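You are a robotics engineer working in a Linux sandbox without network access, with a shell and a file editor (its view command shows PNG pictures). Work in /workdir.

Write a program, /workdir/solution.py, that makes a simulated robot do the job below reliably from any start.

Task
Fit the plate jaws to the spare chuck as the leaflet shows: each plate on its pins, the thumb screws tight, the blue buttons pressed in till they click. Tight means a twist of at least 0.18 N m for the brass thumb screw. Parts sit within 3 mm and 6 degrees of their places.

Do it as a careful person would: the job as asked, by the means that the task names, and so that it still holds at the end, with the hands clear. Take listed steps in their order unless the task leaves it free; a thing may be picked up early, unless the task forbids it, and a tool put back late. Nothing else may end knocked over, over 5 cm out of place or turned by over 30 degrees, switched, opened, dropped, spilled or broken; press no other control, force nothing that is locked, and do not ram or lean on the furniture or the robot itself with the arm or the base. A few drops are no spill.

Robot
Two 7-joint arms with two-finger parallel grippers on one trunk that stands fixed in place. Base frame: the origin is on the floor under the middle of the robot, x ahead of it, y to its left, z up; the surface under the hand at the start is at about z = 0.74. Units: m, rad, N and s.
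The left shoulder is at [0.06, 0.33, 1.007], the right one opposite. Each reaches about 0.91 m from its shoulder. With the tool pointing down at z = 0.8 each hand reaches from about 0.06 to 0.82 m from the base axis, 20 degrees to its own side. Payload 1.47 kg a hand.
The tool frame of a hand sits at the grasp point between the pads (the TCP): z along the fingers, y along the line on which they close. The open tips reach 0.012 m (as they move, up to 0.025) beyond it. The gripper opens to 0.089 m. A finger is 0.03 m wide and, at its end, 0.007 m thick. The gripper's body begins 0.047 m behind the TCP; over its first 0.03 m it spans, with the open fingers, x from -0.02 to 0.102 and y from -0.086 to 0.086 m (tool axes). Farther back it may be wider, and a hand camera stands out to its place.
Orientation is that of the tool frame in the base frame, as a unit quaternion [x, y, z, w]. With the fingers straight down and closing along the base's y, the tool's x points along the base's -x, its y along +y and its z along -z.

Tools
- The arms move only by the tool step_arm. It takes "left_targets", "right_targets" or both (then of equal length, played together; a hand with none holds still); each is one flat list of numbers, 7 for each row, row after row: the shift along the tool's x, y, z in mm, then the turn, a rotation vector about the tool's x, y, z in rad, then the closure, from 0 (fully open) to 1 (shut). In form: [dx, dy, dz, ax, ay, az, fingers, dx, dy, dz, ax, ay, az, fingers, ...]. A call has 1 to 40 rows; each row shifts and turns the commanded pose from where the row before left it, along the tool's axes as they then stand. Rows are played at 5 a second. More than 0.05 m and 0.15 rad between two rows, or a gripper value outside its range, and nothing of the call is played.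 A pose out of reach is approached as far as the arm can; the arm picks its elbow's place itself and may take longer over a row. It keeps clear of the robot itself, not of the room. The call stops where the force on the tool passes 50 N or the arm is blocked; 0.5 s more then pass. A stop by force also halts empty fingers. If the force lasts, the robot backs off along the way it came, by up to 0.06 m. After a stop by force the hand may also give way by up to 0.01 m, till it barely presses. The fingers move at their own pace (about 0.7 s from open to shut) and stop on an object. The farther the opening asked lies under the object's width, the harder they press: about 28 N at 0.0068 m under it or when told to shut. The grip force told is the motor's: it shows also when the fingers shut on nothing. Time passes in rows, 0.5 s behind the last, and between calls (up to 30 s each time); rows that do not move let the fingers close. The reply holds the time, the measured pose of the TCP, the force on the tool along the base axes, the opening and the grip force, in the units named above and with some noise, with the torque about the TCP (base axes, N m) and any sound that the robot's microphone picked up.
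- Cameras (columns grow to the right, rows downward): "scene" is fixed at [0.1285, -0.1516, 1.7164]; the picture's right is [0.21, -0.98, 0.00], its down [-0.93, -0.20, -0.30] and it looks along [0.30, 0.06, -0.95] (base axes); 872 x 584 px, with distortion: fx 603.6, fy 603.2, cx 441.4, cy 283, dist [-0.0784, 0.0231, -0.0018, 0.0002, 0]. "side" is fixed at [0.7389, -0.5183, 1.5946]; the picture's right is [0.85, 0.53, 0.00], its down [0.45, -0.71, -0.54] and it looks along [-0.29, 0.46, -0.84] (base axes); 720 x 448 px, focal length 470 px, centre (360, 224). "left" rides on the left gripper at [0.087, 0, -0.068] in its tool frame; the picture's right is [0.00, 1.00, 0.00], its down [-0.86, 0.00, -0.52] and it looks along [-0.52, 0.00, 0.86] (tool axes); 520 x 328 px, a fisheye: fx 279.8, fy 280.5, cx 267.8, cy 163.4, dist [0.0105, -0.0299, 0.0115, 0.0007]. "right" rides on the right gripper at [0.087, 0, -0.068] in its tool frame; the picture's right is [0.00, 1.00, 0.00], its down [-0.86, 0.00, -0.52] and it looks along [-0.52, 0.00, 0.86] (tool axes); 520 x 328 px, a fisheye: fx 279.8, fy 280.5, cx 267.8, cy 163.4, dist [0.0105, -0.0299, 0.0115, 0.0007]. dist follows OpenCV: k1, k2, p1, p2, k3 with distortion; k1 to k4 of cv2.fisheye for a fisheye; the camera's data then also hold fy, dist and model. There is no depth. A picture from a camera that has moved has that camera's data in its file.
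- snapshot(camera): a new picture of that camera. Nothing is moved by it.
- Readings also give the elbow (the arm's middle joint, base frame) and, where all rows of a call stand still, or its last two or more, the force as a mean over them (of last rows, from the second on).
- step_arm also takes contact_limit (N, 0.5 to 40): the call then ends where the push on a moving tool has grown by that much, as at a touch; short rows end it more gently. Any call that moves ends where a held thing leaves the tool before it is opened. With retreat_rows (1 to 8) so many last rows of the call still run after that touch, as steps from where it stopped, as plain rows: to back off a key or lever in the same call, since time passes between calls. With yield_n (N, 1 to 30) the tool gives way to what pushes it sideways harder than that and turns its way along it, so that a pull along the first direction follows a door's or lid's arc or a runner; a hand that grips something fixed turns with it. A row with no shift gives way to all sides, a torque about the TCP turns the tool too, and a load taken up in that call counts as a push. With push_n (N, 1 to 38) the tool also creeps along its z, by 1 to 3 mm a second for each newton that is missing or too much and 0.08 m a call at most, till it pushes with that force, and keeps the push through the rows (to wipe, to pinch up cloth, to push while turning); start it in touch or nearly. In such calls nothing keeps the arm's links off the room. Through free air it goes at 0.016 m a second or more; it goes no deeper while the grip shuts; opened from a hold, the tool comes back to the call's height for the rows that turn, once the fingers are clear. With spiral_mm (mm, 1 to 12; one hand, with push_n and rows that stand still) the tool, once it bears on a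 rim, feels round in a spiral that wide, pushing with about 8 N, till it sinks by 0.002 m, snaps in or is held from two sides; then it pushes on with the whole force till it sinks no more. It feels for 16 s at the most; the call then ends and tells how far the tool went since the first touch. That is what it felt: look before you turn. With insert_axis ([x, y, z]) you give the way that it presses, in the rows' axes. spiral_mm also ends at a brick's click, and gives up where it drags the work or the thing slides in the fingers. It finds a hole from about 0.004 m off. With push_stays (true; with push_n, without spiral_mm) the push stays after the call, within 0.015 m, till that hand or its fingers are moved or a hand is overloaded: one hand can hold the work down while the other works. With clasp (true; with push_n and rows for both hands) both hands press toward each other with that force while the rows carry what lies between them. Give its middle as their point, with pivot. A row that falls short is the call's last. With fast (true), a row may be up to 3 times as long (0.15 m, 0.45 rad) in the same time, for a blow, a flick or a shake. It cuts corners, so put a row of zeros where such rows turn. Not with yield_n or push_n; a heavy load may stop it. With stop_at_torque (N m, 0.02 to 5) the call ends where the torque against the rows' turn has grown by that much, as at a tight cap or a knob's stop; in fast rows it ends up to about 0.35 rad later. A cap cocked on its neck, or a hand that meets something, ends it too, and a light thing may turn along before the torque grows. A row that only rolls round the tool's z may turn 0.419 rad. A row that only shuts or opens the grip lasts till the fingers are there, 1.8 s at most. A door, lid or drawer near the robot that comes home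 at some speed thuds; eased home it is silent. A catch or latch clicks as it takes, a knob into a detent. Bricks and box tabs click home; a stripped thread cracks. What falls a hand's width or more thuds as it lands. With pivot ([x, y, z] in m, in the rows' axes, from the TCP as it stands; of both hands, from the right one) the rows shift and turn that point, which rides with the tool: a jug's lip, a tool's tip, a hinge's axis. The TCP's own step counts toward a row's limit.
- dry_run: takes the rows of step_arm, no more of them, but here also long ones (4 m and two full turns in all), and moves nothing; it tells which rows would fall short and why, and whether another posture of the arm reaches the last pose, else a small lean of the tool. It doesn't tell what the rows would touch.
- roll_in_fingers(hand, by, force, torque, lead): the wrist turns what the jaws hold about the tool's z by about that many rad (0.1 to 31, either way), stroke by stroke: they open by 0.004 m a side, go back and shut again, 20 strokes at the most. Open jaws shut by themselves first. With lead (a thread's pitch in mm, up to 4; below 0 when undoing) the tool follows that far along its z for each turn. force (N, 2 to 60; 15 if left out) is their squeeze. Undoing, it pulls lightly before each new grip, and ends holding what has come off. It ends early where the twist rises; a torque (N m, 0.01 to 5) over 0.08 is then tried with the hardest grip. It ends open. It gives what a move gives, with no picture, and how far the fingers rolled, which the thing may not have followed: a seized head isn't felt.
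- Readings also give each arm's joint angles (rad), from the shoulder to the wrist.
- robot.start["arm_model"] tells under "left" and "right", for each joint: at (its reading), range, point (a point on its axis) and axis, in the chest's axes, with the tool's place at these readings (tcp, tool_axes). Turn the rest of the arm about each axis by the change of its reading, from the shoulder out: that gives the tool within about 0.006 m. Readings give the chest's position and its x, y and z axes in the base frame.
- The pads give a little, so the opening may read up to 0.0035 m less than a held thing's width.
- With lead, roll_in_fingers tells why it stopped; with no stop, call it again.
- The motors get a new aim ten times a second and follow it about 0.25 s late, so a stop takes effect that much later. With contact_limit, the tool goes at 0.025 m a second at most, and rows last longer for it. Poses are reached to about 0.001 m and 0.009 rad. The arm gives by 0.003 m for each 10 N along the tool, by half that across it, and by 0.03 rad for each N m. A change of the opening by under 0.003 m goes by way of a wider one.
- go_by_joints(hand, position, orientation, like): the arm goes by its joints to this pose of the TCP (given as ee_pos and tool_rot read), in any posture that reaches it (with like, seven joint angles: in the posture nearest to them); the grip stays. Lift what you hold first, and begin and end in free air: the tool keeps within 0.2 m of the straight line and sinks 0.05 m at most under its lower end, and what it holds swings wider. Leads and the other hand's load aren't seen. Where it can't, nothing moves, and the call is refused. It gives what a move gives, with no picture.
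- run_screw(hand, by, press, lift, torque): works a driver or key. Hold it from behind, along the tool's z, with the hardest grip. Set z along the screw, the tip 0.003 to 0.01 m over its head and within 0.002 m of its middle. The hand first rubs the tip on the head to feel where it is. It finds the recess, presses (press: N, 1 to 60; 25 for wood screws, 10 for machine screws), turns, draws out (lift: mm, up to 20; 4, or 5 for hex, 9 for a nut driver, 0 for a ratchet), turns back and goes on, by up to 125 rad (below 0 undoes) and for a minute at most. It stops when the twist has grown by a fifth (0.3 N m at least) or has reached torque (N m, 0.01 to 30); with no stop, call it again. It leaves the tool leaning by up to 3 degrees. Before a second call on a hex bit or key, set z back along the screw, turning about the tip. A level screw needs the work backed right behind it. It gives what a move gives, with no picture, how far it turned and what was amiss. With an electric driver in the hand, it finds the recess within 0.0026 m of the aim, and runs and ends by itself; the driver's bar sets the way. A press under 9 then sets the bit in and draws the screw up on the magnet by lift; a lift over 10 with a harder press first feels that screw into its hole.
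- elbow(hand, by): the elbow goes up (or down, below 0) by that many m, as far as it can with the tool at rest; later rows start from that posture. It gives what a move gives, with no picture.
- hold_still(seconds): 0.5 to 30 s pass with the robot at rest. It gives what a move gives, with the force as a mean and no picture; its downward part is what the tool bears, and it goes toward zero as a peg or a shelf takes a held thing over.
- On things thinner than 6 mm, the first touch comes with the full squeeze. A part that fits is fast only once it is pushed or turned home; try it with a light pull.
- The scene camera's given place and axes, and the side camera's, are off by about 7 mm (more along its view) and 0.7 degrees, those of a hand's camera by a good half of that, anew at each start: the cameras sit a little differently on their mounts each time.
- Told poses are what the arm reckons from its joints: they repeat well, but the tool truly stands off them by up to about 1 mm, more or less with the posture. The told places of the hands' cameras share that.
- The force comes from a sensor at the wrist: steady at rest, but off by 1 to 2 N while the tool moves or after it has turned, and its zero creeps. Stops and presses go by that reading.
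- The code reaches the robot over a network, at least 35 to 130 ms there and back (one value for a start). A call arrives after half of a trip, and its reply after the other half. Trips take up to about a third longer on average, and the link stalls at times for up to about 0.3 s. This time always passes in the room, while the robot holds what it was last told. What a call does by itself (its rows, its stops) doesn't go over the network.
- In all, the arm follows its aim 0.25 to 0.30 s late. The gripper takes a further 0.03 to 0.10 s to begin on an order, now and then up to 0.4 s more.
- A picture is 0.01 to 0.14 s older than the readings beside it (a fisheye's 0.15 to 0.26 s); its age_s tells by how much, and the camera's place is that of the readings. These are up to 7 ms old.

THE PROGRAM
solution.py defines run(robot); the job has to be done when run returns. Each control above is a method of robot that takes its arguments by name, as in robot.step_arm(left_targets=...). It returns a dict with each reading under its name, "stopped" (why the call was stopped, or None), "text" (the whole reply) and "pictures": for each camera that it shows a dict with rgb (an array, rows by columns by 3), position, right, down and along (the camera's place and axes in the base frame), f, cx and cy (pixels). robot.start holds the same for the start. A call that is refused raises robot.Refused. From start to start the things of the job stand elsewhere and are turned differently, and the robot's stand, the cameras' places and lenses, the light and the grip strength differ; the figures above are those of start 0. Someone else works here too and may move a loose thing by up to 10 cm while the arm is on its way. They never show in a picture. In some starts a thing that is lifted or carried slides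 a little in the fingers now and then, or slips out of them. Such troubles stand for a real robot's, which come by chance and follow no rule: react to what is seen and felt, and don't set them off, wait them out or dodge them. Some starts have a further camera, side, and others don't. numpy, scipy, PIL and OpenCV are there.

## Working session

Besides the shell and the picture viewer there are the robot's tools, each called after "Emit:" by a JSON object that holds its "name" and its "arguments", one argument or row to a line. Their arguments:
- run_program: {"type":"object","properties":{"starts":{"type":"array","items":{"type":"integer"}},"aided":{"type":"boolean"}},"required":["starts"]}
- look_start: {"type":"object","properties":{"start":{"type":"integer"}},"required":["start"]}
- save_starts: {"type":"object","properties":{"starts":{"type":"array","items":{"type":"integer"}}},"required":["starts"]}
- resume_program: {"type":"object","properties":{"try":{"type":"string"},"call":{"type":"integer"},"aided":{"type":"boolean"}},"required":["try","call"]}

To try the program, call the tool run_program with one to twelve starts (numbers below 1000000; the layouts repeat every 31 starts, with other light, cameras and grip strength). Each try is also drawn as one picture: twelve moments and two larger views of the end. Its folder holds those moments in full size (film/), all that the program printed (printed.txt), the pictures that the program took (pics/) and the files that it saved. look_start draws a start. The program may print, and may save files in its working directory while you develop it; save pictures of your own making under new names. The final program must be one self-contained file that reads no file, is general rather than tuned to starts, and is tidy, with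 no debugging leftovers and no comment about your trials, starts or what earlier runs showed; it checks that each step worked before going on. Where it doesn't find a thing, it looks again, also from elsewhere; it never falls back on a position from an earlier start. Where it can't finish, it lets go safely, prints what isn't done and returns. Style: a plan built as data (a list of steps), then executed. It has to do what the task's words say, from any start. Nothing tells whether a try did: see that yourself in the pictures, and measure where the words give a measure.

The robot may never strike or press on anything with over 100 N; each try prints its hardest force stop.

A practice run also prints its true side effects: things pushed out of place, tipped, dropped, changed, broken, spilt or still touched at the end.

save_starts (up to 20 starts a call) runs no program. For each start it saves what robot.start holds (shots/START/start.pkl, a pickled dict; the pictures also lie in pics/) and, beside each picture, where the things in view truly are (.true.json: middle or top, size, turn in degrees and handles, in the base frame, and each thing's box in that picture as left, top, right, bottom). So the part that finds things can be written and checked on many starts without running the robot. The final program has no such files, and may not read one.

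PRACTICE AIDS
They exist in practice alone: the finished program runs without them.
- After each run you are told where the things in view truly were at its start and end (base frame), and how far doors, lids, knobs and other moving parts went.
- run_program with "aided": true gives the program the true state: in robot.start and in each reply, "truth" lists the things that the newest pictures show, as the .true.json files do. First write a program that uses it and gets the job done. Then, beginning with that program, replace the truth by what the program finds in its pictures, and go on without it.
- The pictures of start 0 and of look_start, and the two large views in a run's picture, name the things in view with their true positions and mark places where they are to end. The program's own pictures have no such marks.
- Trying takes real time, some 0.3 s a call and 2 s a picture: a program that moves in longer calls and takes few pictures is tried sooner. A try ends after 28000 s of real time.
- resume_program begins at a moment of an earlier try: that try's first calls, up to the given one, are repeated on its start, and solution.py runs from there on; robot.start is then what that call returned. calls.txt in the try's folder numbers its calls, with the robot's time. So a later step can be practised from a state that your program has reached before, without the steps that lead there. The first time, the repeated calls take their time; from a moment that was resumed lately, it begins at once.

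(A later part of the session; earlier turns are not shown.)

```bash
cd /workdir && ls && wc -l src/*.py && cat src/a_head.py src/b_view.py
```

```text
build.sh
dev
pics
runs
shots
solution.py
src
start0
util.py
v
  238 src/a_head.py
  200 src/b_view.py
  256 src/c_arm.py
  148 src/d_terrain.py
  206 src/e_parts.py
   71 src/f_plates.py
  223 src/g_grips.py
  203 src/h_bench.py
  360 src/i_skills.py
   63 src/j_plan.py
 1968 total
"""Fit the plate jaws to the spare chuck: four plates, four thumb screws, eight buttons.

Lengths are in metres and angles in radians. Places are given in the board frame: its origin
is on the table where the chuck first stands, x points to the leaflet, y to the plates' side, z up.
"""
from collections.abc import Callable
from dataclasses import dataclass, replace
from functools import cache, partial
from itertools import product

import cv2
import numpy as np
from scipy.ndimage import map_coordinates
from scipy.optimize import least_squares
from scipy.spatial import cKDTree
from scipy.spatial.transform import Rotation

MM = 0.001
DEG = np.pi / 180
UP = np.array([0.0, 0.0, 1.0])


class Trouble(Exception):
    """A step did not work out; it may be tried again."""


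# ---------------------------------------------------------------- poses

def turn(vector):
    """Rotation matrix of a rotation vector."""
    return cv2.Rodrigues(np.asarray(vector, float))[0]


def turn_vector(R):
    return Rotation.from_matrix(R).as_rotvec()


def pose(p=(0, 0, 0), R=np.eye(3)):
    T = np.eye(4)
    T[:3, :3], T[:3, 3] = R, p
    return T


def inverse(T):
    return pose(-T[:3, :3].T @ T[:3, 3], T[:3, :3].T)


def apply(T, points):
    return np.asarray(points) @ T[:3, :3].T + T[:3, 3]


def shifted(T, by):
    T = T.copy()
    T[..., :3, 3] += by
    return T


def unit(v):
    return v / (np.linalg.norm(v, axis=-1, keepdims=True) + 1e-12)


def wrap(angle):
    return (angle + np.pi) % (2 * np.pi) - np.pi


def angle_between(a, b):
    return float(np.arccos(np.clip(np.dot(a, b), -1, 1)))


def ramp(value, zero, one):
    return np.clip((value - zero) / (one - zero), 0, 1)


def circle(count):
    angles = np.linspace(0, 2 * np.pi, count, endpoint=False)
    return np.c_[np.cos(angles), np.sin(angles)]


def across(axis):
    """Two unit vectors square to an axis and to each other."""
    first = unit(np.cross(axis, np.eye(3)[np.abs(axis).argmin(axis=-1)]))
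    return np.stack([first, np.cross(axis, first)], axis=-2)


def hand_turn(yaw, tilt=0.0):
    """Fingers down with the camera towards yaw; a tilt above zero raises the camera."""
    c, s = np.cos(tilt), np.sin(tilt)
    return turn(yaw * UP) @ np.array([[c, 0, s], [0, -1, 0], [s, 0, -c]])


def hand_yaw(R):
    return np.arctan2(R[..., 0, 1], -R[..., 1, 1])


def upright(T):
    return pose(T[:3, 3], hand_turn(hand_yaw(T)))


# ---------------------------------------------------------------- the kit's dimensions

TABLE_HEIGHT = 0.74
BOARD_TOP = 12 * MM
JAW_TOP = 71.8 * MM
JAW_RADIUS = 54 * MM
PIN_HEIGHT = 7 * MM
PLATE_THICKNESS = 10 * MM
PLATE_WIDTH = 55 * MM
PLATE_TOP = JAW_TOP + PLATE_THICKNESS

# Holes as x, y, z, radius.
BUTTON_RACK = np.array([[x, y, 24.6, 3.65] for x, y in product((-99.6, -47.6, 4.4), (-239.1, -187.1, -135.1))
                        if (x, y) != (4.4, -239.1)]) * MM
SCREW_RACK = np.array([[x, y, 33.9, 3.65] for x, y in product((60.4, 118.4), (-220, -150))]) * MM
JAW_HOLES = np.array([[JAW_RADIUS * c, JAW_RADIUS * s, JAW_TOP, 3.25 * MM]
                      for c, s in ((1, 0), (0, 1), (-1, 0), (0, -1))])
RACK_HOLES = np.vstack([BUTTON_RACK, SCREW_RACK])
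KIT_HOLES = np.vstack([RACK_HOLES, JAW_HOLES])
JAWS = {"left": 90 * DEG, "right": -90 * DEG, "far": 0.0, "near": 180 * DEG}

# A plate's frame: origin on its top face at the screw hole, x towards its round edge.
PLATE_HOLES = np.array([[0, 0, 0, 3.08], [0, -13, 0, 2.88], [0, 13, 0, 2.88],
                        [21, -36, 0, 3.08], [21, 36, 0, 3.08]]) * MM
PLATE_MIDDLE = 13.5 * MM
PLATE_OUTLINE = np.array([[r * np.cos(a) - 54, r * np.sin(a), 0] for r, ends in ((95, (-1, 1)), (40, (1, -1)))
                          for a in np.linspace(*ends, 11) * 43.6 * DEG]) * MM

# The board, its lip and its racks as x from, x to, y from, y to, top.
BLOCKS = np.array([[-138.5, 169, -280, 280, 12], [161, 169, -280, 280, 34],
                   [-123, 27.5, -262.5, -112, 24.6], [39.5, 141, -245.5, -125, 33.9]]) * MM
JAW_OUTLINE = np.array([[x, y, 0] for x, y in product((-54, 12), (-19, 19))]) * MM
CHUCK_RADIUS, CHUCK_TOP = 52 * MM, 62 * MM
TABLE_EDGE = -183 * MM
LEAFLET_HEIGHT, LEAFLET_WIDTH, LEAFLET_LEAN = 265 * MM, 425 * MM, 0.58


@dataclass(frozen=True)
class Kind:
    """A screw or a button: its head comes first, then the thinner sections down to its tip.

    A section is (from, to, radius at from, radius at to), along the axis from the head's middle.
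    Its knurls and rounded corners make the head look smaller than it is; looks is that section.
    """
    name: str
    count: int
    sections: tuple
    looks: tuple

    @property
    def radius(self):
        return self.sections[0][2]

    @property
    def shoulder(self):
        return self.sections[-1][0]

    @property
    def tip(self):
        return self.sections[-1][1]


def in_mm(*lengths):
    return tuple(length * MM for length in lengths)


SCREW = Kind("thumb screw", 4, (in_mm(-6, 6, 13, 13), in_mm(6, 11, 6.5, 6.5), in_mm(11, 28, 2.75, 2.75)),
             in_mm(-5.8, 5.8, 12.5, 12.5))
BUTTON = Kind("button", 8, (in_mm(-9, 9, 10, 8.75), in_mm(9, 17, 2.7, 2.7)), in_mm(-8.7, 8.6, 10, 8.65))


@dataclass(eq=False)
class Part:
    """A screw or button: the middle of its head, and its axis from there to its tip."""
    kind: Kind
    centre: np.ndarray
    axis: np.ndarray

    def at(self, along):
        return self.centre + along * self.axis

    def moved(self, T):
        return Part(self.kind, apply(T, self.centre), T[:3, :3] @ self.axis)

    def slices(self, count=3):
        """Rings of points on the surface: for each section, so many rings."""
        ring = circle(16) @ across(self.axis)
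        return np.array([[self.at(t) + r * ring for t, r in zip(np.linspace(t0, t1, count), np.linspace(r0, r1, count))]
                         for t0, t1, r0, r1 in self.kind.sections])

    @property
    def lean(self):
        return angle_between(self.axis, -UP)


@dataclass(frozen=True)
class Socket:
    """A hole of the plate on a jaw: the first takes a screw, the last two take buttons."""
    jaw: str
    index: int

    @property
    def kind(self):
        return BUTTON if self.index else SCREW


def seat_of(chuck, jaw):
    """Pose of a plate that sits on this jaw."""
    R = turn(JAWS[jaw] * UP)
    return chuck @ pose(R @ [JAW_RADIUS, 0, PLATE_TOP], R)


def holes_of(T, holes=PLATE_HOLES):
    return np.c_[apply(T, holes[:, :3]), holes[:, 3]]


def standing(kind, hole, depth):
    """A part that stands with its tip this deep in a hole."""
    return Part(kind, hole[:3] + (kind.tip - depth) * UP, -UP)


# ---------------------------------------------------------------- the hand's dimensions

FULL_GAP = 88.8 * MM
PAD_HALF_WIDTH = 15 * MM
# A finger's outline: distance behind its tip, half its width, its thickness out from the pad's face.
FINGER = np.array([[0, 15.4, 7], [8, 15.4, 7], [14, 16, 13], [34, 16, 13], [42, 20, 20], [57, 20, 35], [80, 20, 50]]) * MM


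def tip_reach(gap):
    """How far the finger tips reach beyond the TCP at this opening."""
    return np.sqrt((55 * MM) ** 2 - (gap / 2 - 8.9 * MM) ** 2) - 30.4 * MM


def finger_rings(gap):
    """The corners of the cross sections of the finger on the tool's +y side."""
    return np.array([[[x, gap / 2 + y, tip_reach(gap) - back] for x, y in ((-w, 0), (w, 0), (w, out), (-w, out))]
                     for back, w, out in FINGER])


# ---------------------------------------------------------------- pictures

class View:
    """A picture of a hand's fisheye camera, with the poses of the camera and of the tool."""

    def __init__(self, picture, camera, tool):
        self.rgb = np.asarray(picture["rgb"])
        self.gray = self.rgb.astype(np.float32).mean(axis=2)
        self.focal = np.array([picture["f"], picture["fy"]])
        self.centre = np.array([picture["cx"], picture["cy"]])
        self.dist = np.asarray(picture["dist"], float)
        self.camera, self.tool = camera, tool
        self.gap, self.wood = FULL_GAP, np.zeros(2)
        self.cache = {}

    @property
    def eye(self):
        return self.camera[:3, 3]

    def spread(self, angle):
        t, k = np.minimum(angle * angle, 2.5), self.dist
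        return 1 + t * (k[0] + t * (k[1] + t * (k[2] + t * k[3])))

    def project(self, points, camera=None):
        camera = self.camera if camera is None else camera
        q = (np.asarray(points) - camera[:3, 3]) @ camera[:3, :3]
        r = np.hypot(q[..., 0], q[..., 1]) + 1e-12
        angle = np.arctan2(r, q[..., 2])
        return q[..., :2] * (angle * self.spread(angle) / r)[..., None] * self.focal + self.centre

    def ray(self, pixels):
        xy = (np.asarray(pixels, float) - self.centre) / self.focal
        r = np.hypot(xy[..., 0], xy[..., 1]) + 1e-12
        angle = r
        for _ in range(6):
            angle = r / self.spread(angle)
        q = np.concatenate([xy * (np.sin(angle) / r)[..., None], np.cos(angle)[..., None]], axis=-1)
        return q @ self.camera[:3, :3].T

    def hit(self, pixels, height):
        """Where the pixels' rays meet the level plane at this height."""
        ray = self.ray(pixels)
        return self.eye + ray * ((height - self.eye[2]) / np.minimum(ray[..., 2], -1e-3))[..., None]

    def inside(self, pixels, border=3):
        rows, columns = self.gray.shape
        return np.all((pixels > border) & (pixels < [columns - 1 - border, rows - 1 - border]), axis=-1)

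    def shift(self, by):
        self.camera, self.tool = shifted(self.camera, by), shifted(self.tool, by)

    def hues(self):
        """How much yellower and how much redder than the kit's wood each pixel is."""
        if "hues" not in self.cache:
            log = np.log(cv2.GaussianBlur(self.rgb.astype(np.float32), (0, 0), 0.6) + 6)
            self.cache["hues"] = np.stack([log[..., 1] - log[..., 2], log[..., 0] - log[..., 1]], axis=-1)
        return np.moveaxis(self.cache["hues"] - self.wood.astype(np.float32), -1, 0)

    def tint(self, kind):
        """From 0 to 1: how much each pixel has the colour of this kind of part."""
        if kind not in self.cache:
            yellow, red = self.hues()
            if kind is SCREW:
                self.cache[kind] = ramp(yellow, 0.12, 0.42) * ramp(red - 0.2 * yellow, 0.35, 0.2)
            else:
                self.cache[kind] = ramp(yellow, -0.5, -0.85) * ramp(np.abs(red - 0.7 * yellow), 0.55, 0.35)
        return self.cache[kind]

    def votes(self, kind, places):
        """From 0 to 1: how much each place shows a lone patch of this kind's colour and size."""
        pixels = self.project(places)
        size = kind.radius * self.focal[0] / np.linalg.norm(places - self.eye, axis=1)
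        sums = cv2.integral(self.tint(kind))

        def box(half):
            ends = [np.clip(np.round(pixels + 0.5 + sign * half[:, None]), 0, self.gray.shape[::-1]).astype(int)
                    for sign in (-1, 1)]
            (x0, y0), (x1, y1) = ends[0].T, ends[1].T
            return np.array([sums[y1, x1] + sums[y0, x0] - sums[y0, x1] - sums[y1, x0], (x1 - x0) * (y1 - y0) + 1e-3])

        inner, outer = box(0.75 * size), box(1.8 * size) - box(1.2 * size)
        return np.clip(inner[0] / inner[1] - 1.5 * outer[0] / (outer[1] + 1), 0, 1) * self.inside(pixels)

    def fingers(self):
        """Mask of the pixels that the hand's own fingers cover."""
        if "fingers" not in self.cache:
            mask = np.zeros(self.gray.shape, np.uint8)
            for side in (-1, 1):
                rings = finger_rings(self.gap) * [1, side, 1]
                for pair in zip(rings, rings[1:]):
                    pixels = self.project(apply(self.tool, np.vstack(pair)))
                    cv2.fillConvexPoly(mask, cv2.convexHull(np.round(pixels).astype(np.int32)), 1)
            self.cache["fingers"] = cv2.dilate(mask, np.ones((5, 5), np.uint8)).astype(np.float32)
        return self.cache["fingers"]

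    def dots(self):
        """Pixels of small dark round spots."""
        if "dots" not in self.cache:
            gray = cv2.GaussianBlur(self.gray, (0, 0), 0.6)
            ground = cv2.morphologyEx(gray, cv2.MORPH_CLOSE, cv2.getStructuringElement(cv2.MORPH_ELLIPSE, (23, 23)))
            depth = (ground - gray) / (ground + 8)
            found = []
            for level in (0.5, 0.3):
                _, _, stats, centres = cv2.connectedComponentsWithStats((depth > level).astype(np.uint8))
                for (_, _, w, h, area), centre in zip(stats[1:], centres[1:]):
                    if (4 <= area <= 400 and max(w, h) <= 2.6 * min(w, h) and area >= 0.55 * w * h
                            and all(np.hypot(*(centre - other)) > 3 for other in found)):
                        found.append(centre)
            self.cache["dots"] = np.array(found).reshape(-1, 2)
        return self.cache["dots"]

    def rim(self, centre, radius, R=np.eye(3), reach=1.6 * MM):
        """Pixel of the middle of a hole's rim near this place, or None if no clean rim shows."""
        ring = circle(24)
        terms = np.c_[ring, np.ones(len(ring))]
        radii = radius + np.linspace(-reach, reach, 33)
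        for _ in range(3):
            pixels = self.project(centre + (ring @ R[:, :2].T)[:, None] * radii[:, None])
            if not self.inside(pixels, 1).all():
                return None
            gray = sample(self.gray, pixels)
            slope = cv2.GaussianBlur(np.gradient(gray, axis=1), (0, 0), 1.5, sigmaY=0.01)
            near = np.abs(np.arange(len(radii)) - slope.argmax(axis=1)[:, None]) < 9
            weight = np.clip(slope - 0.5 * slope.max(axis=1, keepdims=True), 0, None) * near
            edge = (weight * radii).sum(axis=1) / (weight.sum(axis=1) + 1e-9)
            trust = np.ones(len(ring))
            for _ in range(4):
                fit = np.linalg.lstsq(terms * trust[:, None], edge * trust, rcond=None)[0]
                miss = terms @ fit - edge
                trust = 1 / np.sqrt(1 + (miss / (0.15 * MM)) ** 2)
            centre = centre + R[:, :2] @ fit[:2]
        pixel_size = np.linalg.norm(centre - self.eye) / self.focal[0]
        clean = (np.quantile(np.abs(miss), 0.7) < 0.12 * MM + 0.2 * pixel_size
                 and -0.4 * MM - 0.6 * pixel_size < fit[2] - radius < 0.4 * MM + 0.3 * pixel_size
                 and np.median(gray[:, 2] / (gray[:, -1] + 1)) < 0.85)
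        return self.project(centre) if clean else None

    def match(self, holes, within, R=np.eye(3)):
        """The holes that show within this distance of their places, and their pixels."""
        kept, pixels = [], []
        for index, hole in enumerate(holes):
            centre, sight = hole[:3], hole[:3] - self.eye
            if -np.dot(unit(sight), R[:, 2]) < 0.45 or not self.inside(self.project(centre)):
                continue
            starts = [centre]
            if len(self.dots()):
                rays = self.ray(self.dots())
                places = self.eye + rays * (sight @ R[:, 2] / np.minimum(rays @ R[:, 2], -1e-3))[:, None]
                nearest = places[np.linalg.norm(places - centre, axis=1).argmin()]
                if np.linalg.norm(nearest - centre) < within:
                    starts.insert(0, nearest)
            for start in starts:
                pixel = self.rim(start, hole[3], R)
                if pixel is not None and np.linalg.norm(np.cross(self.ray(pixel), sight)) < within:
                    kept.append(index)
                    pixels.append(pixel)
                    break
        return np.array(kept, int), np.array(pixels).reshape(-1, 2)


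def sample(image, pixels):
    return map_coordinates(image, [pixels[..., 1], pixels[..., 0]], order=1, mode="nearest")


def nudge(x):
    """The small pose change given by a shift in mm and a rotation vector in mrad."""
    return pose(x[:3] * MM, turn(x[3:6] * 0.001))


def level_nudge(x):
    return pose([x[0] * MM, x[1] * MM, 0], turn(x[2] * 0.01 * UP))


def find_pattern(view, holes, turned, moved):
    """Match holes to a picture's dots: how many agree, and the level shift and turn that make them agree."""
    best = (0, None)
    if len(view.dots()) < 4:
        return best
    levels, level = np.unique(holes[:, 2], return_inverse=True)
    seen = np.array([view.hit(view.dots(), z)[:, :2] for z in levels])[level]
    for yaw in sorted(np.arange(-turned, turned + 1, 2) * DEG, key=abs):
        votes = seen - (holes[:, :3] @ turn(yaw * UP).T)[:, None, :2]
        tries = votes.reshape(-1, 2)
        tries = tries[np.abs(tries).max(axis=1) < moved]
        misses = np.transpose([cKDTree(own).query(tries)[0] for own in votes])
        scores = np.clip(1.3 - misses / (8 * MM), 0, 1).sum(axis=1)
        if len(tries) and scores.max() > best[0] + 0.05:
            best = (scores.max(), pose([*tries[scores.argmax()], 0], turn(yaw * UP)))
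    return best


def wood_hues(view):
    """The hues at places of the board that show in a picture."""
    places = np.array([[x, y, BOARD_TOP] for x, y in product(np.arange(-0.12, 0.15, 0.01), np.arange(-0.25, 0.11, 0.01))
                       if np.hypot(x, y) > 0.09])
    pixels = view.project(places)
    pixels = pixels[view.inside(pixels) & (sample(view.fingers(), pixels) == 0) & (sample(view.gray, pixels) < 200)]
    return np.array([sample(hue, pixels) for hue in view.hues()])
```

```bash
cd /workdir && cat src/c_arm.py src/d_terrain.py
```

```text
# ---------------------------------------------------------------- the arms

class Chain:
    """The kinematics of one arm, in the base frame."""

    def __init__(self, start, side):
        model, chest = start["arm_model"][side], np.array(start["chest position"])
        self.at, self.limits = np.array(model["at"]), np.array(model["range"])
        self.points, self.axes = np.array(model["point"]) + chest, unit(np.array(model["axis"]))
        self.tool = pose(model["tcp"] + chest, Rotation.from_matrix(np.transpose(model["tool_axes"])).as_matrix())
        self.sense = self.axes[0, 2]

    def forward(self, q):
        T, points, axes = np.eye(4), [], []
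        for point, axis, angle in zip(self.points, self.axes, q - self.at):
            points.append(apply(T, point))
            axes.append(T[:3, :3] @ axis)
            R = turn(axis * angle)
            T = T @ pose(point - R @ point, R)
        return T @ self.tool, np.array(points), np.array(axes)

    def bearing(self, p):
        return np.arctan2(p[1] - self.points[0, 1], p[0] - self.points[0, 0])

    def posture(self, T):
        """Joint angles for this pose with the elbow up, or None if they come near a limit."""
        bearing = self.bearing(T[:3, 3])
        q = np.array([self.sense * bearing, 0.2, 0, 1.9, 0, 1.1, self.sense * wrap(bearing - hand_yaw(T[:3, :3]))])
        free = [0, 1, 3, 4, 5, 6]
        for _ in range(18):
            now, points, axes = self.forward(q)
            miss = np.r_[T[:3, 3] - now[:3, 3], 0.3 * cv2.Rodrigues(T[:3, :3] @ now[:3, :3].T)[0][:, 0]]
            if np.linalg.norm(miss) < 0.5 * MM:
                easy = 0.65 < q[3] < 2.95 and abs(q[4]) < 1.7 and 0.25 < q[5] < 2.6 and abs(q[6]) < 2.7
                return q if easy and abs(q[1]) < 1.8 else None
            J = np.vstack([np.cross(axes, now[:3, 3] - points).T, 0.3 * axes.T])[:, free]
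            step = np.linalg.solve(J.T @ J + 1e-4 * np.eye(6), J.T @ miss)
            q[free] += step * min(1, 0.4 / np.abs(step).max())
        return None


class Arm:
    """One arm with its hand and camera; takes and gives poses in the board frame."""

    def __init__(self, robot, side):
        self.robot, self.side = robot, side
        self.chain = Chain(robot.start, side)
        self.board = pose([0.5, 0, TABLE_HEIGHT])
        self.closure = 0.0
        self.reply = robot.start
        self.aim = self.measured()
        picture = robot.start["pictures"][side]
        self.told_mount = inverse(self.chain.tool) @ pose(picture["position"], camera_axes(picture))
        self.mount = self.told_mount
        self.wood = np.zeros(2)
        self.postures, self.failed = {}, []

    def reading(self, name):
        return np.array(self.reply[f"{self.side}_{name}"])

    def measured(self):
        return pose(self.reading("ee_pos"), Rotation.from_quat(self.reading("tool_rot")).as_matrix())

    @property
    def pose(self):
        return inverse(self.board) @ self.measured()

    @property
    def gap(self):
        return float(self.reading("finger_gap"))

    @property
    def force(self):
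        return self.board[:3, :3].T @ self.reading("ft_force")

    def heard(self, sound):
        return sound in str(self.reply.get("heard", ""))

    def bearing(self, p):
        """The direction from the shoulder to a place."""
        return self.chain.bearing(apply(self.board, p)) - np.arctan2(self.board[1, 0], self.board[0, 0])

    def posture(self, T):
        """The joint angles for about this pose, or None."""
        T = self.board @ T
        key = tuple(np.round(T[:3] / [0.04, 0.04, 0.04, 20 * MM]).ravel())
        if key not in self.postures:
            self.postures[key] = self.chain.posture(T)
        return self.postures[key]

    def reaches(self, T):
        return self.posture(T) is not None

    def eased(self, T):
        """The pose through which the hand comes to this one: a steep hand travels upright."""
        return upright(T) if -T[2, 2] < np.cos(35 * DEG) and self.reaches(upright(T)) else T

    def can_work_at(self, T, terrain):
        """Whether the hand can come down to this pose, with the wrist and the forearm clear of the terrain."""
        twist = wrap(hand_yaw(T) - self.bearing(T[:3, 3]))
        if abs(twist) > 2.7 or not (self.reaches(T) and self.reaches(shifted(T, 70 * MM * UP))):
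            return False
        elbow, wrist = apply(inverse(self.board), self.chain.forward(self.posture(T))[1][3:5])
        ball = unit(np.array([[0, 0, -1], *np.c_[circle(8), -np.ones(8)], *np.c_[circle(8), np.zeros(8)]])) * 58 * MM
        return terrain.room(np.linspace(wrist, elbow, 6)[:, None] + ball).min() > 5 * MM

    def distrust(self, poses):
        """For each pose, how many poses like it have failed."""
        return sum((np.linalg.norm(poses[..., :3, 3] - T[:3, 3], axis=-1) < 25 * MM)
                   & (np.sum(poses[..., :3, :3] * T[:3, :3], axis=(-1, -2)) > 1 + 2 * np.cos(18 * DEG)) for T in self.failed)

    def take(self, reply, kept=False):
        """Note a reply. Unless the aim is known to be kept, the tool's pose is the new aim."""
        self.reply = reply
        if reply["stopped"] or not kept:
            self.aim = self.measured()
        return reply

    def play(self, steps=(), rest=1, **options):
        """Send one row for each step: a base frame pose for the tool, or a closure for the fingers."""
        steps = list(steps) + [None] * rest
        for first in range(0, len(steps), 40):
            aim, closure, rows = self.aim, self.closure, []
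            for step in steps[first:first + 40]:
                last, aim = aim, step if np.ndim(step) else aim
                closure = step if np.isscalar(step) else closure
                change = inverse(last) @ aim
                rows += [*change[:3, 3] / MM, *turn_vector(change[:3, :3]), closure]
            reply = self.robot.step_arm(**{f"{self.side}_targets": [float(x) for x in rows]}, **options)
            self.aim, self.closure = aim, closure
            if self.take(reply, kept="push_n" not in options)["stopped"]:
                break
        return self.reply

    def way(self, start, goal, stride):
        """Poses along a straight line; the hand turns the way round that its last joint allows."""
        ends = []
        for T in (start, goal):
            bearing, yaw = self.chain.bearing(T[:3, 3]), hand_yaw(T[:3, :3])
            ends.append((bearing - wrap(bearing - yaw), turn(-yaw * UP) @ T[:3, :3]))
        (yaw0, lean0), (yaw1, lean1) = ends
        lean, shift = turn_vector(lean0.T @ lean1), goal[:3, 3] - start[:3, 3]
        count = max(np.linalg.norm(shift) / stride, np.hypot(yaw1 - yaw0, np.linalg.norm(lean)) / 0.13, 1)
        return [pose(start[:3, 3] + s * shift, turn((yaw0 + s * (yaw1 - yaw0)) * UP) @ lean0 @ turn(s * lean))
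                for s in np.linspace(0, 1, int(np.ceil(count - 0.02)) + 1)[1:]]

    def aims(self, goals, stride):
        aims = [self.aim]
        for goal in goals:
            aims += self.way(aims[-1], self.board @ goal, stride)
        return aims[1:]

    def move(self, *goals, stride=40 * MM, **options):
        return self.play(self.aims(goals, stride), **options)

    def glide(self, goals, stride):
        """Move through free air; gives whether the tool arrived. What it misses its aim by corrects the later moves."""
        if self.move(*goals, stride=stride)["stopped"]:
            raise Trouble(f"the {self.side} arm was {self.reply['stopped']}")
        off = inverse(self.aim) @ self.measured()
        miss = max(np.linalg.norm(off[:3, 3]) / MM, np.linalg.norm(turn_vector(off[:3, :3])) / (0.6 * DEG))
        share = 1.0 if miss > 1.4 else 0.5
        self.aim = self.aim @ pose(share * off[:3, 3], turn(share * turn_vector(off[:3, :3])))
        return miss < 5

    def fly(self, *goals, stride=40 * MM):
        """Glide through these poses. Turning the hand lowers the elbow, so a long way goes in stages with a lift after each."""
        poses = inverse(self.board) @ self.aims(goals, stride)
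        for stage in np.array_split(poses, 1 + len(poses) // 18):
            arrived = self.glide(stage, 1.1 * stride)
            if len(poses) > 8:
                self.lift_elbow()
        if not (arrived or self.glide(goals[-1:], stride)):
            self.failed.append(goals[-1])
            raise Trouble(f"the {self.side} arm falls short of a pose")

    def lift_elbow(self):
        postures = self.posture(self.pose), self.reading("joint angles")
        if postures[0] is not None:
            high, now = (self.chain.forward(q)[1][3, 2] for q in postures)
            if high - now > 30 * MM:
                self.take(self.robot.elbow(hand=self.side, by=float(high - now)))

    def feel(self, goal, force):
        """Move slowly until the tool is there or meets this force; gives how far it still is from there."""
        self.move(goal, stride=5 * MM, contact_limit=force)
        return np.linalg.norm(self.pose[:3, 3] - goal[:3, 3])

    def swing(self, goal):
        """Go to a pose in free air by the joints, which also puts the elbow back up."""
        T = self.board @ goal
        q = self.chain.posture(T)
        if q is None:
            raise Trouble(f"the {self.side} arm cannot reach a pose")
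        self.take(self.robot.go_by_joints(hand=self.side, position=T[:3, 3].tolist(), like=q.tolist(),
                                          orientation=Rotation.from_matrix(T[:3, :3]).as_quat().tolist()))

    def set_gap(self, gap, now=True):
        self.closure = closure_for(gap)
        if now:
            self.play()

    def view_of(self, picture):
        axes = camera_axes(picture) @ self.told_mount[:3, :3].T
        tool = inverse(self.board) @ pose(self.reading("ee_pos"), axes)
        view = View(picture, tool @ self.mount, tool)
        view.gap, view.wood = self.gap, self.wood
        return view

    def look(self):
        return self.view_of(self.robot.snapshot(camera=self.side)["pictures"][self.side])

    def looking_at(self, target, yaw, tilt, distance):
        """Tool pose that puts the target in the middle of the picture."""
        R = hand_turn(yaw, tilt)
        return pose(target - R @ apply(self.told_mount, [0, 0, distance]), R)

    def calibrate(self, views):
        """Fit the camera's seat on the hand and the board's pose to the holes in several views."""
        for view in views:
            score, found = find_pattern(view, KIT_HOLES, turned=2, moved=40 * MM)
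            if score >= 5:
                view.camera = inverse(found) @ view.camera
        for within, least in ((7 * MM, 2), (4 * MM, 2), (3 * MM, 3), (1.5 * MM, 3)):
            matches = [view.match(KIT_HOLES, within) for view in views]
            if sum(len(kept) >= 4 for kept, _ in matches) < least:
                raise Trouble(f"the {self.side} camera shows too few holes")

            def tools(x):
                return [shifted(inverse(nudge(x[6:12])) @ view.tool, own * MM)
                        for view, own in zip(views, x[12:].reshape(-1, 3))]

            def misses(x):
                mount = self.mount @ nudge(x[:6])
                return np.concatenate([(view.project(KIT_HOLES[kept, :3], tool @ mount) - pixels).ravel()
                                       for view, tool, (kept, pixels) in zip(views, tools(x), matches)]
                                      + [x[:6] * 0.01, x[9:11] * 0.2, x[12:] * 0.4,
                                         [0.5 * (x[8] + (self.board[2, 3] - TABLE_HEIGHT) / MM)]])

            x = least_squares(misses, np.zeros(12 + 3 * len(views)), loss="soft_l1", f_scale=0.3).x
            self.mount, self.board = self.mount @ nudge(x[:6]), self.board @ nudge(x[6:12])
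            for view, tool in zip(views, tools(x)):
                view.tool, view.camera = inverse(nudge(x[6:12])) @ view.tool, tool @ self.mount
        self.wood = np.median(np.hstack([wood_hues(view) for view in views]), axis=1) + self.wood
        for view in views:
            view.tool, view.wood = view.camera @ inverse(self.mount), self.wood


def closure_for(gap):
    return float(np.clip(1 - gap / FULL_GAP, 0, 1))


def camera_axes(picture):
    return Rotation.from_matrix(np.transpose([picture["right"], picture["down"], picture["along"]])).as_matrix()


# ---------------------------------------------------------------- what stands on the table

class Terrain:
    """The height of whatever stands on the table, on a grid of 1 mm; all counts as solid down to the table."""
    CORNER, SHAPE = (-0.36, -0.62), (900, 1240)
    MARGINS = in_mm(1, 2, 3, 5, 8)

    def __init__(self, heights=None):
        self.heights = np.zeros(self.SHAPE, np.float32) if heights is None else heights.copy()
        self.holes = RACK_HOLES
        self.grown = None

    @classmethod
    def cells(cls, points):
        return np.stack([np.clip((points[..., k] - cls.CORNER[k]) / MM + 0.5, 0, cls.SHAPE[k] - 1).astype(np.int32)
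                         for k in (0, 1)], axis=-1)

    def height(self, points):
        cells = self.cells(points)
        return self.heights[cells[..., 0], cells[..., 1]]

    def add(self, points, top=None):
        """Stand a solid on the table: the hull of these points, as high as the highest."""
        cells = self.cells(points)
        (x0, y0), (x1, y1) = cells.min(axis=0), cells.max(axis=0) + 1
        mask = np.zeros((x1 - x0, y1 - y0), np.uint8)
        cv2.fillConvexPoly(mask, cv2.convexHull((cells - [x0, y0])[:, ::-1].astype(np.int32)), 1)
        area = self.heights[x0:x1, y0:y1]
        np.maximum(area, mask * (points[:, 2].max() if top is None else top), out=area)
        self.grown = None

    def lift(self, heights):
        np.maximum(self.heights, heights, out=self.heights, casting="unsafe")
        self.grown = None

    def add_part(self, part):
        for rings in part.slices():
            for pair in zip(rings, rings[1:]):
                self.add(np.vstack(pair))

    def add_plate(self, plate, berth=0.0):
        outline = apply(plate, PLATE_OUTLINE)[:, None] + np.c_[circle(8) * berth, np.zeros(8)]
        for k in range(len(outline) // 2 - 1):
            self.add(np.vstack(outline[[k, k + 1, -k - 2, -k - 1]]))

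    def add_chuck(self, chuck):
        self.add(chuck[:2, 3] + circle(32) * CHUCK_RADIUS, CHUCK_TOP)
        for seat in (seat_of(chuck, jaw) for jaw in JAWS):
            self.add(apply(seat, JAW_OUTLINE), JAW_TOP)
            for pin in holes_of(seat)[1:3]:
                self.add(pin[:2] + circle(8) * pin[3], JAW_TOP + PIN_HEIGHT)

    def overhangs(self, points):
        """Whether a jaw or a plate on it would stop these low points on their way straight up."""
        return points[:, 2].min() < CHUCK_TOP - 10 * MM and self.height(points[:, None, :2] + circle(8) * 3 * MM).max() > 70 * MM

    def room(self, points):
        """The widest margin that each point keeps sideways, and a part of it upwards; 0 if none."""
        if self.grown is None:
            discs = [cv2.getStructuringElement(cv2.MORPH_ELLIPSE, (2 * round(margin / MM) + 1,) * 2) for margin in self.MARGINS]
            self.grown = [cv2.dilate(self.heights, disc).ravel() + np.float32(0.4 * (margin + MM))
                          for disc, margin in zip(discs, self.MARGINS)]
        cells = self.cells(points)
        cells, z = cells[..., 0] * self.SHAPE[1] + cells[..., 1], points[..., 2]
        room = np.full(z.shape, self.MARGINS[-1])
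        near = z <= self.grown[-1][cells]
        cells, z = cells[near], z[near]
        room[near] = np.r_[0, self.MARGINS][sum(z > grown[cells] for grown in self.grown)]
        return room

    def clearance(self, poses, points):
        """For each pose of the hand, the widest margin that all these points of it keep."""
        poses, points = poses.astype(np.float32), np.c_[points, np.ones(len(points))].astype(np.float32)
        return np.concatenate([self.room(np.moveaxis(some[:, :3] @ points.T, 1, 2)).min(axis=1)
                               for some in np.array_split(poses, 1 + len(poses) * len(points) // 50000)])


def bare_board():
    """The board with its racks; beyond the table's near edge a slope keeps the hands off the robot's stand."""
    terrain = Terrain()
    terrain.lift(0.8 * (TABLE_EDGE - 20 * MM - Terrain.CORNER[0] - np.arange(Terrain.SHAPE[0]) * MM)[:, None])
    for x0, x1, y0, y1, top in BLOCKS:
        terrain.add(np.array([[x, y, top] for x, y in product((x0, x1), (y0, y1))]))
    return terrain


def add_cloths(terrain, views):
    """Add the cores of large coloured things round the board, as far up as all views agree on them."""
    step, masks = 3, []
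    xs, ys = (corner + np.arange(0, size, step) * MM for corner, size in zip(Terrain.CORNER, Terrain.SHAPE))
    grid = np.stack(np.meshgrid(xs, ys, indexing="ij"), axis=-1)
    beside = (terrain.height(grid) == 0) & (grid[..., 0] > TABLE_EDGE) & (np.abs(grid[..., 1]) > 0.27)
    for view in views:
        yellow, red = view.hues()
        masks.append(((np.abs(red + 0.12) > 0.3) | (yellow < -0.6)).astype(np.float32))
    for z in np.arange(4, 41, 6) * MM:
        points, seen, plain = np.c_[grid[beside], np.full(beside.sum(), z)], 0, 0
        for view, mask in zip(views, masks):
            pixels = view.project(points)
            shown = view.inside(pixels) & (sample(view.fingers(), pixels) == 0)
            shown &= np.linalg.norm(points[:, :2] - view.eye[:2], axis=1) < view.eye[2]
            seen, plain = seen + shown, plain + shown * (1 - sample(mask, pixels))
        solid = np.zeros(beside.shape, np.uint8)
        solid[beside] = (seen > 0) & (plain < 0.5 + 0.1 * seen)
        solid = cv2.erode(solid, cv2.getStructuringElement(cv2.MORPH_ELLIPSE, (9, 9)))
        for outline in cv2.findContours(solid, cv2.RETR_EXTERNAL, cv2.CHAIN_APPROX_SIMPLE)[0]:
            corners = grid[outline[:, 0, 1], outline[:, 0, 0]]
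            terrain.add((corners[:, None] + circle(8) * 6 * MM).reshape(-1, 2), max(z, 20 * MM) + 2 * MM)


def add_leaflet(terrain, views):
    """Add the leaning leaflet: it lies in the plane where the views of its coloured drawings meet."""
    eyes, rays, labels = [], [], []
    for index, view in enumerate(views):
        for label, kind in enumerate((SCREW, BUTTON)):
            _, _, stats, centres = cv2.connectedComponentsWithStats((view.tint(kind) > 0.35).astype(np.uint8))
            own = view.ray(centres[1:][(stats[1:, 4] >= 6) & (stats[1:, 4] < 250)])
            eyes += [view.eye] * len(own)
            rays += list(own)
            labels += [(index, label)] * len(own)
    eyes, rays, labels = np.array(eyes), np.array(rays), np.array(labels)

    def meetings(foot, slope, within):
        normal = np.array([1, -slope, -LEAFLET_LEAN])
        points = eyes + rays * ((foot - eyes @ normal) / np.maximum(rays @ normal, 0.05))[:, None]
        kept = np.flatnonzero((points[:, 2] > 40 * MM) & (points[:, 2] < LEAFLET_HEIGHT) & (rays @ normal > 0.05))
        pairs = kept[cKDTree(np.c_[points[kept], labels[kept, 1]]).query_pairs(within, output_type="ndarray")]
        pairs = pairs[labels[pairs[:, 0], 0] != labels[pairs[:, 1], 0]]
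        return points, pairs

    def score(plane):
        points, pairs = meetings(*plane, 4 * MM)
        return np.sum(1 - np.linalg.norm(points[pairs[:, 0]] - points[pairs[:, 1]], axis=1) / (4 * MM))

    best = max(product(np.arange(0.17, 0.36, 0.005), np.arange(-0.3, 0.31, 0.03)), key=score)
    best = max(product(best[0] + np.arange(-4, 5) * MM, best[1] + np.arange(-3, 4) * 0.01), key=score)
    (foot, slope), ends = (BLOCKS[0, 1] + 20 * MM, 0), (-1, 1)
    if score(best) > 40:
        (foot, slope), (points, pairs) = best, meetings(*best, 2.5 * MM)
        drawings = points[np.unique(pairs)]
        first = np.quantile(drawings[:, 1] + slope * (drawings[:, 0] - foot), 0.02) - 29 * MM
        ends = (first, first + LEAFLET_WIDTH)
    x, y = np.indices(Terrain.SHAPE) * MM + np.reshape(Terrain.CORNER, (2, 1, 1))
    along = y + slope * (x - foot)
    terrain.lift(np.clip((x - foot - slope * y + 3 * MM) / LEAFLET_LEAN, 0, LEAFLET_HEIGHT)
                 * ((along > ends[0]) & (along < ends[1])))
```

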